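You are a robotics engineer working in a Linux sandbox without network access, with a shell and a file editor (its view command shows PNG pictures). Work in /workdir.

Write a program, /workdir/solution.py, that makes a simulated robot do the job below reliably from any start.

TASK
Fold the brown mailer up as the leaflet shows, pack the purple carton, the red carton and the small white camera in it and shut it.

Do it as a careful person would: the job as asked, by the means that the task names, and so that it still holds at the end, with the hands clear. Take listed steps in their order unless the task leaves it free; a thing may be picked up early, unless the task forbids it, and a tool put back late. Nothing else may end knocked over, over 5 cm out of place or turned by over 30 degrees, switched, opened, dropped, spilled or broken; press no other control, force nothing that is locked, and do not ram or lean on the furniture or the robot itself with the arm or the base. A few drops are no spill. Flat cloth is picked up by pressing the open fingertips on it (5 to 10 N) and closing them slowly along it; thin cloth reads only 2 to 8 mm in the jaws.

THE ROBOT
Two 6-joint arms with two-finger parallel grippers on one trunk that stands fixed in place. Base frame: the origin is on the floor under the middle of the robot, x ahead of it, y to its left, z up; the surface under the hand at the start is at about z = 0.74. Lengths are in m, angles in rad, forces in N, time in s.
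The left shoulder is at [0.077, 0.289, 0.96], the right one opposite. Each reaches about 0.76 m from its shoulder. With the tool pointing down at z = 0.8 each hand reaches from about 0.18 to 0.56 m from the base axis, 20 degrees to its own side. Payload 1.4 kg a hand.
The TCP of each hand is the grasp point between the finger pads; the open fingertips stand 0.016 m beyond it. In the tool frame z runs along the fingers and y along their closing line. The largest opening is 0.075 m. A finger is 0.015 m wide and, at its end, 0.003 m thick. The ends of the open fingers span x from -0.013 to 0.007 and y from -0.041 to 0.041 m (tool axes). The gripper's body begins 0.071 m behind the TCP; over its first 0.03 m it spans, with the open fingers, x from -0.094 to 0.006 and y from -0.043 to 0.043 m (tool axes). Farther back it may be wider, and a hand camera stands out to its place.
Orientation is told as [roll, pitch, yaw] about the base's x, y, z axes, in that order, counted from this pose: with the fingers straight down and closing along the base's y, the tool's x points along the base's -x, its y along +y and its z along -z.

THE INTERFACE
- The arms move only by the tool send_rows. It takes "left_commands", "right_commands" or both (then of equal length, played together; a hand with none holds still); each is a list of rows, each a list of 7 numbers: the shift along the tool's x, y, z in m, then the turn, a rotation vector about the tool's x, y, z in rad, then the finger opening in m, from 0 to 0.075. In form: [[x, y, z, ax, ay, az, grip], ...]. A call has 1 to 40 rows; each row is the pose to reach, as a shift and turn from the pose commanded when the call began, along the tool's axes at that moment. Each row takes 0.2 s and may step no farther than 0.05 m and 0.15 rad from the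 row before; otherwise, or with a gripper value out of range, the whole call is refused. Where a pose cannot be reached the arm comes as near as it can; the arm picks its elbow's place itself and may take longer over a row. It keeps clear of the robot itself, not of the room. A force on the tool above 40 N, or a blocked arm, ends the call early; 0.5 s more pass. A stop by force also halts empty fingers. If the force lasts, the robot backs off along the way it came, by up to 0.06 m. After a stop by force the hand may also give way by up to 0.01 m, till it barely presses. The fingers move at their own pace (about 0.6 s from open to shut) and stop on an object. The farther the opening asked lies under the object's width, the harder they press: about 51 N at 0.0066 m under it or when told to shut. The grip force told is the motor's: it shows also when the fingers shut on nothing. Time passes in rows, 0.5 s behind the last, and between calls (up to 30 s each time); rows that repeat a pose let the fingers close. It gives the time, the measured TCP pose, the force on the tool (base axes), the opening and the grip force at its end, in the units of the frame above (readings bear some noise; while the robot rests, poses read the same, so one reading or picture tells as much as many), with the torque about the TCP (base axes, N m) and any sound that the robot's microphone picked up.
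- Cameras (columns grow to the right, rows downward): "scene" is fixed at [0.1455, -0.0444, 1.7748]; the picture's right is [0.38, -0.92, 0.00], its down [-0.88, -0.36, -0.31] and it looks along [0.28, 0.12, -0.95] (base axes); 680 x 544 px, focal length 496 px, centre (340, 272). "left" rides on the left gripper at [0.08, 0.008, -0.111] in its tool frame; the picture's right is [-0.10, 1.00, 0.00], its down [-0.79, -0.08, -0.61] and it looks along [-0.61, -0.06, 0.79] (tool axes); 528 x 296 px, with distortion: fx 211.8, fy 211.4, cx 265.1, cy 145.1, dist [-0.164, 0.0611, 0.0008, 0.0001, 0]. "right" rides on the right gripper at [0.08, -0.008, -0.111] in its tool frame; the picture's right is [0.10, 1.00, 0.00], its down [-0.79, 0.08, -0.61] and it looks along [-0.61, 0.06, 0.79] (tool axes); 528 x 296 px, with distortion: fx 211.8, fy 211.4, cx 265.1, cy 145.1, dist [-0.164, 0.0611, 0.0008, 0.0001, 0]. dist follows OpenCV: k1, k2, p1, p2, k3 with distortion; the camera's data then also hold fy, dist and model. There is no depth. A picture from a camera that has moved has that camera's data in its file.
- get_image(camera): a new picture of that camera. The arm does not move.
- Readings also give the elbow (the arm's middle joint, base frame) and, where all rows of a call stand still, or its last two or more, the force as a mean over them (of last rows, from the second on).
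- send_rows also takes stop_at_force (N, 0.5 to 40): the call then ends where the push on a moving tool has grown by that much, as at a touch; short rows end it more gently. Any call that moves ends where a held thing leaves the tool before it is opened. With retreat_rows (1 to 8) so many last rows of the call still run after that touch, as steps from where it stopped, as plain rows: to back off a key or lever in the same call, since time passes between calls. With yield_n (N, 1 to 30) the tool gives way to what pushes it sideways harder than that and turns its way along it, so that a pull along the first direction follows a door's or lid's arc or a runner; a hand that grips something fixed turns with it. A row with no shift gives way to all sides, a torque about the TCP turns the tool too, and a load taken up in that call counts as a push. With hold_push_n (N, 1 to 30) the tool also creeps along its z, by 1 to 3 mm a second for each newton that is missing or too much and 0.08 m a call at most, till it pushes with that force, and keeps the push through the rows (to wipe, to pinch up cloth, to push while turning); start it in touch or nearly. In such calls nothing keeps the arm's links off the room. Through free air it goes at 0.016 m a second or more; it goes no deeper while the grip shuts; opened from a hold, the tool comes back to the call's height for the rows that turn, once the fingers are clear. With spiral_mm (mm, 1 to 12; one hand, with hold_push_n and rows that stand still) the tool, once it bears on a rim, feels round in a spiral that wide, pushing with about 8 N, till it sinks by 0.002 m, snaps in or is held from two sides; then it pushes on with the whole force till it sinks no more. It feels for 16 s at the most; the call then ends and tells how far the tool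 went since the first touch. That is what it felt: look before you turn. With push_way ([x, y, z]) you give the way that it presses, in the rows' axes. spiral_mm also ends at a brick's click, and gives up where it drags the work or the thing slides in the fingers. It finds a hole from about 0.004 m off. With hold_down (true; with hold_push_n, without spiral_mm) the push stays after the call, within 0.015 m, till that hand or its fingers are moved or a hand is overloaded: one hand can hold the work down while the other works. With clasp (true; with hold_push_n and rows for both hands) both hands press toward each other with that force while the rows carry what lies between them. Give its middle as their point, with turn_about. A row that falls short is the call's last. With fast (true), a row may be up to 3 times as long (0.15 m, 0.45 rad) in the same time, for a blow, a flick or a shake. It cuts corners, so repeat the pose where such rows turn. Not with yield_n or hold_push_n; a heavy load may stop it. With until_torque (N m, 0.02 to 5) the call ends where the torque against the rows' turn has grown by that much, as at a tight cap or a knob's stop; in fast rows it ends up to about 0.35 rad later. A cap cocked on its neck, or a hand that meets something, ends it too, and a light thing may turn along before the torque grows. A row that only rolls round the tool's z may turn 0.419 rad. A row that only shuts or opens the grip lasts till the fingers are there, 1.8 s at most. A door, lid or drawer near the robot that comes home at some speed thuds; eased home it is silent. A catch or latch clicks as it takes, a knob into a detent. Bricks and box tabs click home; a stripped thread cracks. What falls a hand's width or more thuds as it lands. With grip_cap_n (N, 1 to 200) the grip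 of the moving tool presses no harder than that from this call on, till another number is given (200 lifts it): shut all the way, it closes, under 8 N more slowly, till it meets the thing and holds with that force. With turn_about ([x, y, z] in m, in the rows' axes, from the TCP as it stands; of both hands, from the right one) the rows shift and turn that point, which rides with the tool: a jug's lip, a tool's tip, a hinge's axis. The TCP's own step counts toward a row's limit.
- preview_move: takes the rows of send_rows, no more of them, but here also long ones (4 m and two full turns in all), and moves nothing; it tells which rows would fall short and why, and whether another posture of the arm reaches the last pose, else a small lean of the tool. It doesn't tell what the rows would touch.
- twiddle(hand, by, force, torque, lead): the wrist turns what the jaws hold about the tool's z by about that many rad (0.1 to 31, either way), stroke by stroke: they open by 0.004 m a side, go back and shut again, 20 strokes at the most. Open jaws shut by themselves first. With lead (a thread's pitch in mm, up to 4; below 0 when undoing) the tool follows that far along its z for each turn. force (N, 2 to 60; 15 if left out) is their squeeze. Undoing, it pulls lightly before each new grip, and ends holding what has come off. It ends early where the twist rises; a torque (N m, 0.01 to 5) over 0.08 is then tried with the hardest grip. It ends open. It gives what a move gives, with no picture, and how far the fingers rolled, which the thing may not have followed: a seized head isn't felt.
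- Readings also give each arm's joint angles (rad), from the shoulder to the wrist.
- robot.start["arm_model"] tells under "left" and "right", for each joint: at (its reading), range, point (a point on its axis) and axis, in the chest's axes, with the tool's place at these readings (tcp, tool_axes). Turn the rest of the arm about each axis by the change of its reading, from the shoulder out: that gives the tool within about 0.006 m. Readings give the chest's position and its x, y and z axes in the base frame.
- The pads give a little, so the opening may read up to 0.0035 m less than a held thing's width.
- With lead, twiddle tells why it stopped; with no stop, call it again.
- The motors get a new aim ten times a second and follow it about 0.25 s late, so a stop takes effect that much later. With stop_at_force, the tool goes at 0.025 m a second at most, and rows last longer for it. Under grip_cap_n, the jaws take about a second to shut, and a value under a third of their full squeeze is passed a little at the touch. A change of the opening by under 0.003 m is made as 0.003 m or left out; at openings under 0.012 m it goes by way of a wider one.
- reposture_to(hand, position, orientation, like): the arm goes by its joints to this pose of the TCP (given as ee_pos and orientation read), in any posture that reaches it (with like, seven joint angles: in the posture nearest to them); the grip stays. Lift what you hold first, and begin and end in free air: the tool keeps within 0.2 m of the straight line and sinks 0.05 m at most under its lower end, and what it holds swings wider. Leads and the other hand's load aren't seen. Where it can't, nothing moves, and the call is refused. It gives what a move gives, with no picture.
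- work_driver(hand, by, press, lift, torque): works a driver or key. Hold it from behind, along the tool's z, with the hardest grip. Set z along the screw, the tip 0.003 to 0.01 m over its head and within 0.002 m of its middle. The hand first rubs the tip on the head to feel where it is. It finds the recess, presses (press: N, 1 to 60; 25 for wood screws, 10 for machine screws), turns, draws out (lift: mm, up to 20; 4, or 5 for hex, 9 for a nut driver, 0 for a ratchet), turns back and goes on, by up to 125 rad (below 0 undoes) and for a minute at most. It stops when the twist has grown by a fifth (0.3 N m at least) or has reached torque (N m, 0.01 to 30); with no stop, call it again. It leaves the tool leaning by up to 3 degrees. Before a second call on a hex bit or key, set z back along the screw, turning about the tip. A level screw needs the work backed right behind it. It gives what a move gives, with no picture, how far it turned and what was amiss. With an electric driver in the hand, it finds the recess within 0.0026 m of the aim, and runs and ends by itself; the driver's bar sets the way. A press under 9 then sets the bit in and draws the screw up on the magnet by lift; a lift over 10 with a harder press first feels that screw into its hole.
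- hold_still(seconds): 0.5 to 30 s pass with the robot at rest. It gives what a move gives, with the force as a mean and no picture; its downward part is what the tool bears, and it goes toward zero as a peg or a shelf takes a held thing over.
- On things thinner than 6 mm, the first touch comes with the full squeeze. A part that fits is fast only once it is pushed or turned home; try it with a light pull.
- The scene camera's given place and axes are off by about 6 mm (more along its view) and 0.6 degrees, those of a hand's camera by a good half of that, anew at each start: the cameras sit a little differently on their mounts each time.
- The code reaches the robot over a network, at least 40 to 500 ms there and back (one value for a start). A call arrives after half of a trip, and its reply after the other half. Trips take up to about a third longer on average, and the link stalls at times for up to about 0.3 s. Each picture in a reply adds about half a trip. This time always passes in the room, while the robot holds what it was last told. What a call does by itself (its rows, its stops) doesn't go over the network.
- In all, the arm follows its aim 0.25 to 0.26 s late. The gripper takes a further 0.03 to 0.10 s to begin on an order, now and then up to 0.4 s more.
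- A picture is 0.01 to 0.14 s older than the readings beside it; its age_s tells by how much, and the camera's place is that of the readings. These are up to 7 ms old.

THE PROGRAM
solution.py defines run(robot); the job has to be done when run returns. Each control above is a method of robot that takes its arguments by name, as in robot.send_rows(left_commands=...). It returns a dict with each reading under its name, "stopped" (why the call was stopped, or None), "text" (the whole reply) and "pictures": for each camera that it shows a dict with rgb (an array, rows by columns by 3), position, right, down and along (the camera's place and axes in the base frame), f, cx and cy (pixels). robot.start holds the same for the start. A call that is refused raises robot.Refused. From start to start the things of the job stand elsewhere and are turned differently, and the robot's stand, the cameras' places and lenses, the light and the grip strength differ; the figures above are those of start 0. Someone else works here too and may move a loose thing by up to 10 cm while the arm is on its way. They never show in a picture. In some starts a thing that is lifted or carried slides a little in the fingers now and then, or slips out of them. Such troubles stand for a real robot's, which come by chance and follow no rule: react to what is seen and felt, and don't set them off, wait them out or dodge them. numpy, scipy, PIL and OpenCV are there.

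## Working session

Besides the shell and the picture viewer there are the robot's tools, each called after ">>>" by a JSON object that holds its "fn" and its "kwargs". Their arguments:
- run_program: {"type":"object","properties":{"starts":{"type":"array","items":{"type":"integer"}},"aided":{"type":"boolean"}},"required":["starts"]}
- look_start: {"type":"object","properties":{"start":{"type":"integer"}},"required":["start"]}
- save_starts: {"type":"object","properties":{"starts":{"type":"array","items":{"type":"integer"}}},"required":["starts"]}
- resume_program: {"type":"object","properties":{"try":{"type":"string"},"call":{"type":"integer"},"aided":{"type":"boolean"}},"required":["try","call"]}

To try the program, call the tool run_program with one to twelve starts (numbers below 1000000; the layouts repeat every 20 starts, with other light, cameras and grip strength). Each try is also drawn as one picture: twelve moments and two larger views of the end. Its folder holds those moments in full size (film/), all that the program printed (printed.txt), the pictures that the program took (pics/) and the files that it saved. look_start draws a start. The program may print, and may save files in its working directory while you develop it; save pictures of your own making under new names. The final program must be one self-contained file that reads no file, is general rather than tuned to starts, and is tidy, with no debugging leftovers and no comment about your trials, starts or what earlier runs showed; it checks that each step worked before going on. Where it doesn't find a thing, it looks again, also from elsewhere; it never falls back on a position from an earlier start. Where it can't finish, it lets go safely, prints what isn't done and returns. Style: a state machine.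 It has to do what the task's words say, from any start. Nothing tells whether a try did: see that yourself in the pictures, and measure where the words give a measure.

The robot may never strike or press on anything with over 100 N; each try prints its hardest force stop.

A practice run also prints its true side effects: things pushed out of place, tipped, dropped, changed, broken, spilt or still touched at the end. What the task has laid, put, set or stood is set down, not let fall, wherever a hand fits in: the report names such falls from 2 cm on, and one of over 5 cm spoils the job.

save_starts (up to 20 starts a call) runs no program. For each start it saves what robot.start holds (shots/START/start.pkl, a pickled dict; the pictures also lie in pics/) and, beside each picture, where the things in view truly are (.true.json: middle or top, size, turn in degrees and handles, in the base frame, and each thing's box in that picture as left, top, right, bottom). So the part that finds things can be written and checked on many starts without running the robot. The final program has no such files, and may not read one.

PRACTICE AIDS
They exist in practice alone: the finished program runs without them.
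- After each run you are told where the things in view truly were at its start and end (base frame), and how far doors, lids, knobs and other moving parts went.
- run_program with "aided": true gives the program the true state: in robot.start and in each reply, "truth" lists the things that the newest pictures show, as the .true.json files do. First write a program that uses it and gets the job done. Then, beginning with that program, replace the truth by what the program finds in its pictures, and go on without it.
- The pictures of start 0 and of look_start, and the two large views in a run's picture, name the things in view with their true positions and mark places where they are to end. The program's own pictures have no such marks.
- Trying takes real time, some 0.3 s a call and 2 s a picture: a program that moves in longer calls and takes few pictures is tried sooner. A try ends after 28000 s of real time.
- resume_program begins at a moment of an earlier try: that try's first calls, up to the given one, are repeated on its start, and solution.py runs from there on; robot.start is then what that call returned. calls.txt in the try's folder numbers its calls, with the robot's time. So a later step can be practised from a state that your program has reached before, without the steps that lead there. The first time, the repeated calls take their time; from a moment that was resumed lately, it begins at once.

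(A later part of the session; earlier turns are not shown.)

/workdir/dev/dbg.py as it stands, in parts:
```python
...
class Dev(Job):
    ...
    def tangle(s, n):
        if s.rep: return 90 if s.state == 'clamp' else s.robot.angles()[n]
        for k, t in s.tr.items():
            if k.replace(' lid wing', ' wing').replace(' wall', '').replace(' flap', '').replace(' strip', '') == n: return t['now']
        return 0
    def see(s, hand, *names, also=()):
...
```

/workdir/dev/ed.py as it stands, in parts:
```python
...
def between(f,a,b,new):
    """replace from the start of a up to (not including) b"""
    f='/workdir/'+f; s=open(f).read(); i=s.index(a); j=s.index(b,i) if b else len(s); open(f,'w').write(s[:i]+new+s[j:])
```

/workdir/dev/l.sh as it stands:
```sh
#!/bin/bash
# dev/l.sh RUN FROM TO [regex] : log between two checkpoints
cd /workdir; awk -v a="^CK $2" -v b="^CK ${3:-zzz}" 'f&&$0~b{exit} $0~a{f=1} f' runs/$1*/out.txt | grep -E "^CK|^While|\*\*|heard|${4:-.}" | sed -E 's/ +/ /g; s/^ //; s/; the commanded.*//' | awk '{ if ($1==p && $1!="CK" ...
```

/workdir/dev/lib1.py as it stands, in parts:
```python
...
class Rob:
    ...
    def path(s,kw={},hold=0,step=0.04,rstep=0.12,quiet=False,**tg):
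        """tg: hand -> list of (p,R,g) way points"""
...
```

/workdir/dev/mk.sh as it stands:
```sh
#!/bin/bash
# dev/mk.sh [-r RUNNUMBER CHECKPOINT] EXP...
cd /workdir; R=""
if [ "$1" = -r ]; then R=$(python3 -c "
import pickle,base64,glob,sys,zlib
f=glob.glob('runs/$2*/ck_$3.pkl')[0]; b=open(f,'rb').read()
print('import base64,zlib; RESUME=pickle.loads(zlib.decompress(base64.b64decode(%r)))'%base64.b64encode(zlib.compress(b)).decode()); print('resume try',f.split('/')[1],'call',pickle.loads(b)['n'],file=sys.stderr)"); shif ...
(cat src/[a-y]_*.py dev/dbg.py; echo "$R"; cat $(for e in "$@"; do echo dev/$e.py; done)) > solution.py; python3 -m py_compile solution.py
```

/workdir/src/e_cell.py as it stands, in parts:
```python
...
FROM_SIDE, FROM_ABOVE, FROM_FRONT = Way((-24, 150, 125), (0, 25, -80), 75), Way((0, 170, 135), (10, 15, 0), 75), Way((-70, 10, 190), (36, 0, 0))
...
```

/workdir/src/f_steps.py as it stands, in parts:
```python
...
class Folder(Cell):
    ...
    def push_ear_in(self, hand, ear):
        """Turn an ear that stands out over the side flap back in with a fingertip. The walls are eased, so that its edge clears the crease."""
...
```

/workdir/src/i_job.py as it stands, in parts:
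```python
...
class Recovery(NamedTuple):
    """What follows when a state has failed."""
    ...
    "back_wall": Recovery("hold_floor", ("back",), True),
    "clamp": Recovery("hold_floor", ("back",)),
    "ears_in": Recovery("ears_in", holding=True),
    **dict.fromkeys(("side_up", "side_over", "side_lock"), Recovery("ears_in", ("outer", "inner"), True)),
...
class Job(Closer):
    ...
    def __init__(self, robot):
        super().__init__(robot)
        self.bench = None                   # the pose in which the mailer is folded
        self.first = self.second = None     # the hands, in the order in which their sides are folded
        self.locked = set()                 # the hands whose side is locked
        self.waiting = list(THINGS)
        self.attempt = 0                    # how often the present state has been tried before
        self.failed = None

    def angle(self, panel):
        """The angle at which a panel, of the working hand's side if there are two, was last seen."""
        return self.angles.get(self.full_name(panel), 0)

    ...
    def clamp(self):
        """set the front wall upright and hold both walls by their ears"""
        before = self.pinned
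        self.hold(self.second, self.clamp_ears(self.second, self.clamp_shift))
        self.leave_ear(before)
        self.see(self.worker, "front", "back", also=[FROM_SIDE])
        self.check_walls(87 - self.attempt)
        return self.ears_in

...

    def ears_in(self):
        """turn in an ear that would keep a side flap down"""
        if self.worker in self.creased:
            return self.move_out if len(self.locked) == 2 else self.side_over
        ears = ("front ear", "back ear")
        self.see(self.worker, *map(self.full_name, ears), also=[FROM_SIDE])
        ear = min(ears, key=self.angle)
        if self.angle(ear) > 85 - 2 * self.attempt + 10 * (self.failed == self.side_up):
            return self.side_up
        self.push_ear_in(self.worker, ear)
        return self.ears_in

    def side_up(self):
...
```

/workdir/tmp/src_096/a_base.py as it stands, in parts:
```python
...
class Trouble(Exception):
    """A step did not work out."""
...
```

```bash
cd /workdir && python3 - <<'EOF'
import sys
sys.path.insert(0,'dev'); from ed import *
f='src/i_job.py'
between(f,'''        self.see(self.worker, "front", "back", also=[FROM_SIDE])
        self.check_walls''','''    def ears_in(self):''','''        return self.walls_held

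    def walls_held(self):
        """keep the front and back walls upright"""
        self.see(self.worker, "front", "back", also=[FROM_SIDE])
        for wall, least, shift in (("back", 84, 2.5), ("front", max(87 - self.attempt, 85), -2.5)):
            if self.angle(wall) < least:
                self.clamp_shift = float(np.clip(self.clamp_shift + shift, -6, 4))
                raise Trouble(f"the ear of the {wall} wall is not held")
        return self.ears_in

''')
sub(f,'''        self.push_ear_in(self.worker, ear)
        return self.ears_in
''','''        self.push_ear_in(self.worker, ear)
        return self.ears_in if self.locked else self.walls_held
''')
sub(f,'''    "clamp": Recovery("hold_floor", ("back",)),
''','''    **dict.fromkeys(("clamp", "walls_held"), Recovery("hold_floor", ("back",))),
''')
sub(f,'''        self.locked = set()                 # the hands''','''        self.clamp_shift = -1.0             # mm by which the jaws favour the back ear when they take both
        self.locked = set()                 # the hands''')
EOF
sed -n '/def clamp(self)/,/def side_up/p' src/i_job.py; sed -i "s/90 if s.state == 'clamp'/90 if s.state == 'walls_held'/" dev/dbg.py; ls runs/099_start34/ck_*; dev/mk.sh -r 099_start34 ears_in_r go e39
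```

```text
    def clamp(self):
        """set the front wall upright and hold both walls by their ears"""
        before = self.pinned
        self.hold(self.second, self.clamp_ears(self.second, self.clamp_shift))
        self.leave_ear(before)
        return self.walls_held

    def walls_held(self):
        """keep the front and back walls upright"""
        self.see(self.worker, "front", "back", also=[FROM_SIDE])
        for wall, least, shift in (("back", 84, 2.5), ("front", max(87 - self.attempt, 85), -2.5)):
            if self.angle(wall) < least:
                self.clamp_shift = float(np.clip(self.clamp_shift + shift, -6, 4))
                raise Trouble(f"the ear of the {wall} wall is not held")
        return self.ears_in

    def ears_in(self):
        """turn in an ear that would keep a side flap down"""
        if self.worker in self.creased:
            return self.move_out if len(self.locked) == 2 else self.side_over
        ears = ("front ear", "back ear")
        self.see(self.worker, *map(self.full_name, ears), also=[FROM_SIDE])
        ear = min(ears, key=self.angle)
        if self.angle(ear) > 85 - 2 * self.attempt + 10 * (self.failed == self.side_up):
            return self.side_up
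        self.push_ear_in(self.worker, ear)
        return self.ears_in if self.locked else self.walls_held

    def side_up(self):
runs/099_start34/ck_back_ear_l.pkl
runs/099_start34/ck_back_ear_r.pkl
runs/099_start34/ck_back_wall_r.pkl
runs/099_start34/ck_change_hands_r.pkl
runs/099_start34/ck_clamp_l.pkl
runs/099_start34/ck_crease_side_l.pkl
runs/099_start34/ck_crease_side_r.pkl
runs/099_start34/ck_ears_in_r-1.pkl
runs/099_start34/ck_ears_in_r-2.pkl
runs/099_start34/ck_ears_in_r.pkl
runs/099_start34/ck_front_ear_l.pkl
runs/099_start34/ck_front_ear_r.pkl
runs/099_start34/ck_front_wall_r.pkl
runs/099_start34/ck_hold_flat_l.pkl
runs/099_start34/ck_hold_floor_l.pkl
runs/099_start34/ck_locate_l.pkl
runs/099_start34/ck_make_room_l.pkl
runs/099_start34/ck_make_room_r-1.pkl
runs/099_start34/ck_make_room_r.pkl
runs/099_start34/ck_recover_r-1.pkl
runs/099_start34/ck_recover_r-2.pkl
runs/099_start34/ck_recover_r-3.pkl
runs/099_start34/ck_recover_r-4.pkl
runs/099_start34/ck_recover_r-5.pkl
runs/099_start34/ck_recover_r-6.pkl
runs/099_start34/ck_recover_r-7.pkl
runs/099_start34/ck_recover_r.pkl
runs/099_start34/ck_square_l-1.pkl
runs/099_start34/ck_square_l-2.pkl
runs/099_start34/ck_square_l.pkl
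runs/099_start34/ck_survey_l.pklresume try 099_start34 call 237
```

>>> {"fn": "resume_program", "kwargs": {"try": "099_start34", "call": 237, "aided": true}}

```text
start 34: the program ran to its end; ended at 494 s after 95 calls; force stops 0; side effects: mailer left side is still touched; mailer left inner is still touched; mailer left roll is still touched; picture: runs/102_start34/film.png
truly, at the start (base frame, m): brown mailer middle [0.259, 0.011, 0.741], turned -88.0 degrees; purple carton middle [0.479, -0.221, 0.748], turned -106.0 degrees; brown mailer inside top [0.263, 0.011, 0.743], turned -88.0 degrees; red carton middle [0.624, -0.238, 0.748], turned -109.0 degrees; small white camera middle [0.429, 0.212, 0.754], turned -75.0 degrees; brown mailer back wall middle [0.356, 0.014, 0.741], turned to -0.0 degrees (shut 90.0, open 0.0); brown mailer left back ear middle [0.35, 0.142, 0.741], turned to 0.0 degrees (shut 90.0, open 0.0); brown mailer left outer wall middle [0.254, 0.15, 0.741], turned to 0.0 degrees (shut 90.0, open 0.0); brown mailer left wall top middle [0.252, 0.188, 0.741], turned to 0.0 degrees (shut 90.0, open 0.0); brown mailer lid middle [0.451, 0.017, 0.741], turned to -0.0 degrees (shut 90.0, open 0.0); brown mailer left lid wing middle [0.447, 0.136, 0.741], turned to 0.0 degrees (shut 90.0, open 0.0); brown mailer front wall middle [0.162, 0.007, 0.741], turned to 0.0 degrees (shut 90.0, open 0.0); brown mailer left inner wall middle [0.251, 0.227, 0.741], turned to 0.0 degrees (shut 90.0, open 0.0); brown mailer left front ear middle [0.158, 0.135, 0.741], turned to -0.0 degrees (shut 90.0, open 0.0); brown mailer right back ear middle [0.359, -0.113, 0.741], turned to 0.0 degrees (shut 90.0, open 0.0); brown mailer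 right wall top middle [0.265, -0.167, 0.741], turned to 0.0 degrees (shut 90.0, open 0.0)
truly, at the end (base frame, m): brown mailer middle [0.407, -0.025, 0.742], turned -92.0 degrees; purple carton middle [0.487, -0.246, 0.748], turned -103.0 degrees; brown mailer inside top [0.411, -0.025, 0.743], turned -92.0 degrees; red carton middle [0.624, -0.238, 0.748], turned -109.0 degrees; small white camera middle [0.501, 0.208, 0.754], turned -94.0 degrees; brown mailer left outer wall middle [0.41, 0.078, 0.777], turned to 89.7 degrees (shut 90.0, open 0.0); brown mailer left inner wall middle [0.41, 0.072, 0.778], turned to 89.2 degrees (shut 90.0, open 0.0); brown mailer left back ear middle [0.444, 0.074, 0.776], turned to 89.5 degrees (shut 90.0, open 0.0); brown mailer left front ear middle [0.376, 0.076, 0.776], turned to 89.6 degrees (shut 90.0, open 0.0); brown mailer left wall top middle [0.41, 0.075, 0.813], turned to 91.3 degrees (shut 90.0, open 0.0); brown mailer right wall top middle [0.403, -0.125, 0.813], turned to 89.7 degrees (shut 90.0, open 0.0); brown mailer back wall middle [0.468, -0.027, 0.778], turned to 89.9 degrees (shut 90.0, open 0.0); brown mailer left lid wing middle [0.473, 0.092, 0.873], turned to 0.0 degrees (shut 90.0, open 0.0); brown mailer front wall middle [0.345, -0.023, 0.777], turned to 90.2 degrees (shut 90.0, open 0.0); brown mailer right lid wing middle [0.466, -0.146, 0.874], turned to -1.4 degrees (shut 90.0, open 0.0); brown mailer right outer wall middle [0.403, -0.129, 0.778], turned to 89.6 degrees (shut 90.0, open 0.0)
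truly, parts that move: brown mailer back wall turns from 90 (shut) to 0 (open) degrees: -0 at the start, -0 to 92.2 on the way, 89.9 at the end; brown mailer left back ear turns from 90 (shut) to 0 (open) degrees: 0 at the start, 0 to 172 on the way, 89.5 at the end; brown mailer left outer wall turns from 90 (shut) to 0 (open) degrees: 0 at the start, 0 to 90.4 on the way, 89.7 at the end; brown mailer left wall top turns from 90 (shut) to 0 (open) degrees: 0 at the start, -1.7 to 98.7 on the way, 91.3 at the end; brown mailer lid turns from 90 (shut) to 0 (open) degrees: -0 at the start, -1.7 to -0 on the way, -1.3 at the end; brown mailer left lid wing turns from 90 (shut) to 0 (open) degrees: 0 at the start, 0 to 0 on the way, 0 at the end; brown mailer front wall turns from 90 (shut) to 0 (open) degrees: 0 at the start, 0 to 139.8 on the way, 90.2 at the end; brown mailer left inner wall turns from 90 (shut) to 0 (open) degrees: 0 at the start, 0 to 107.9 on the way, 89.2 at the end
```

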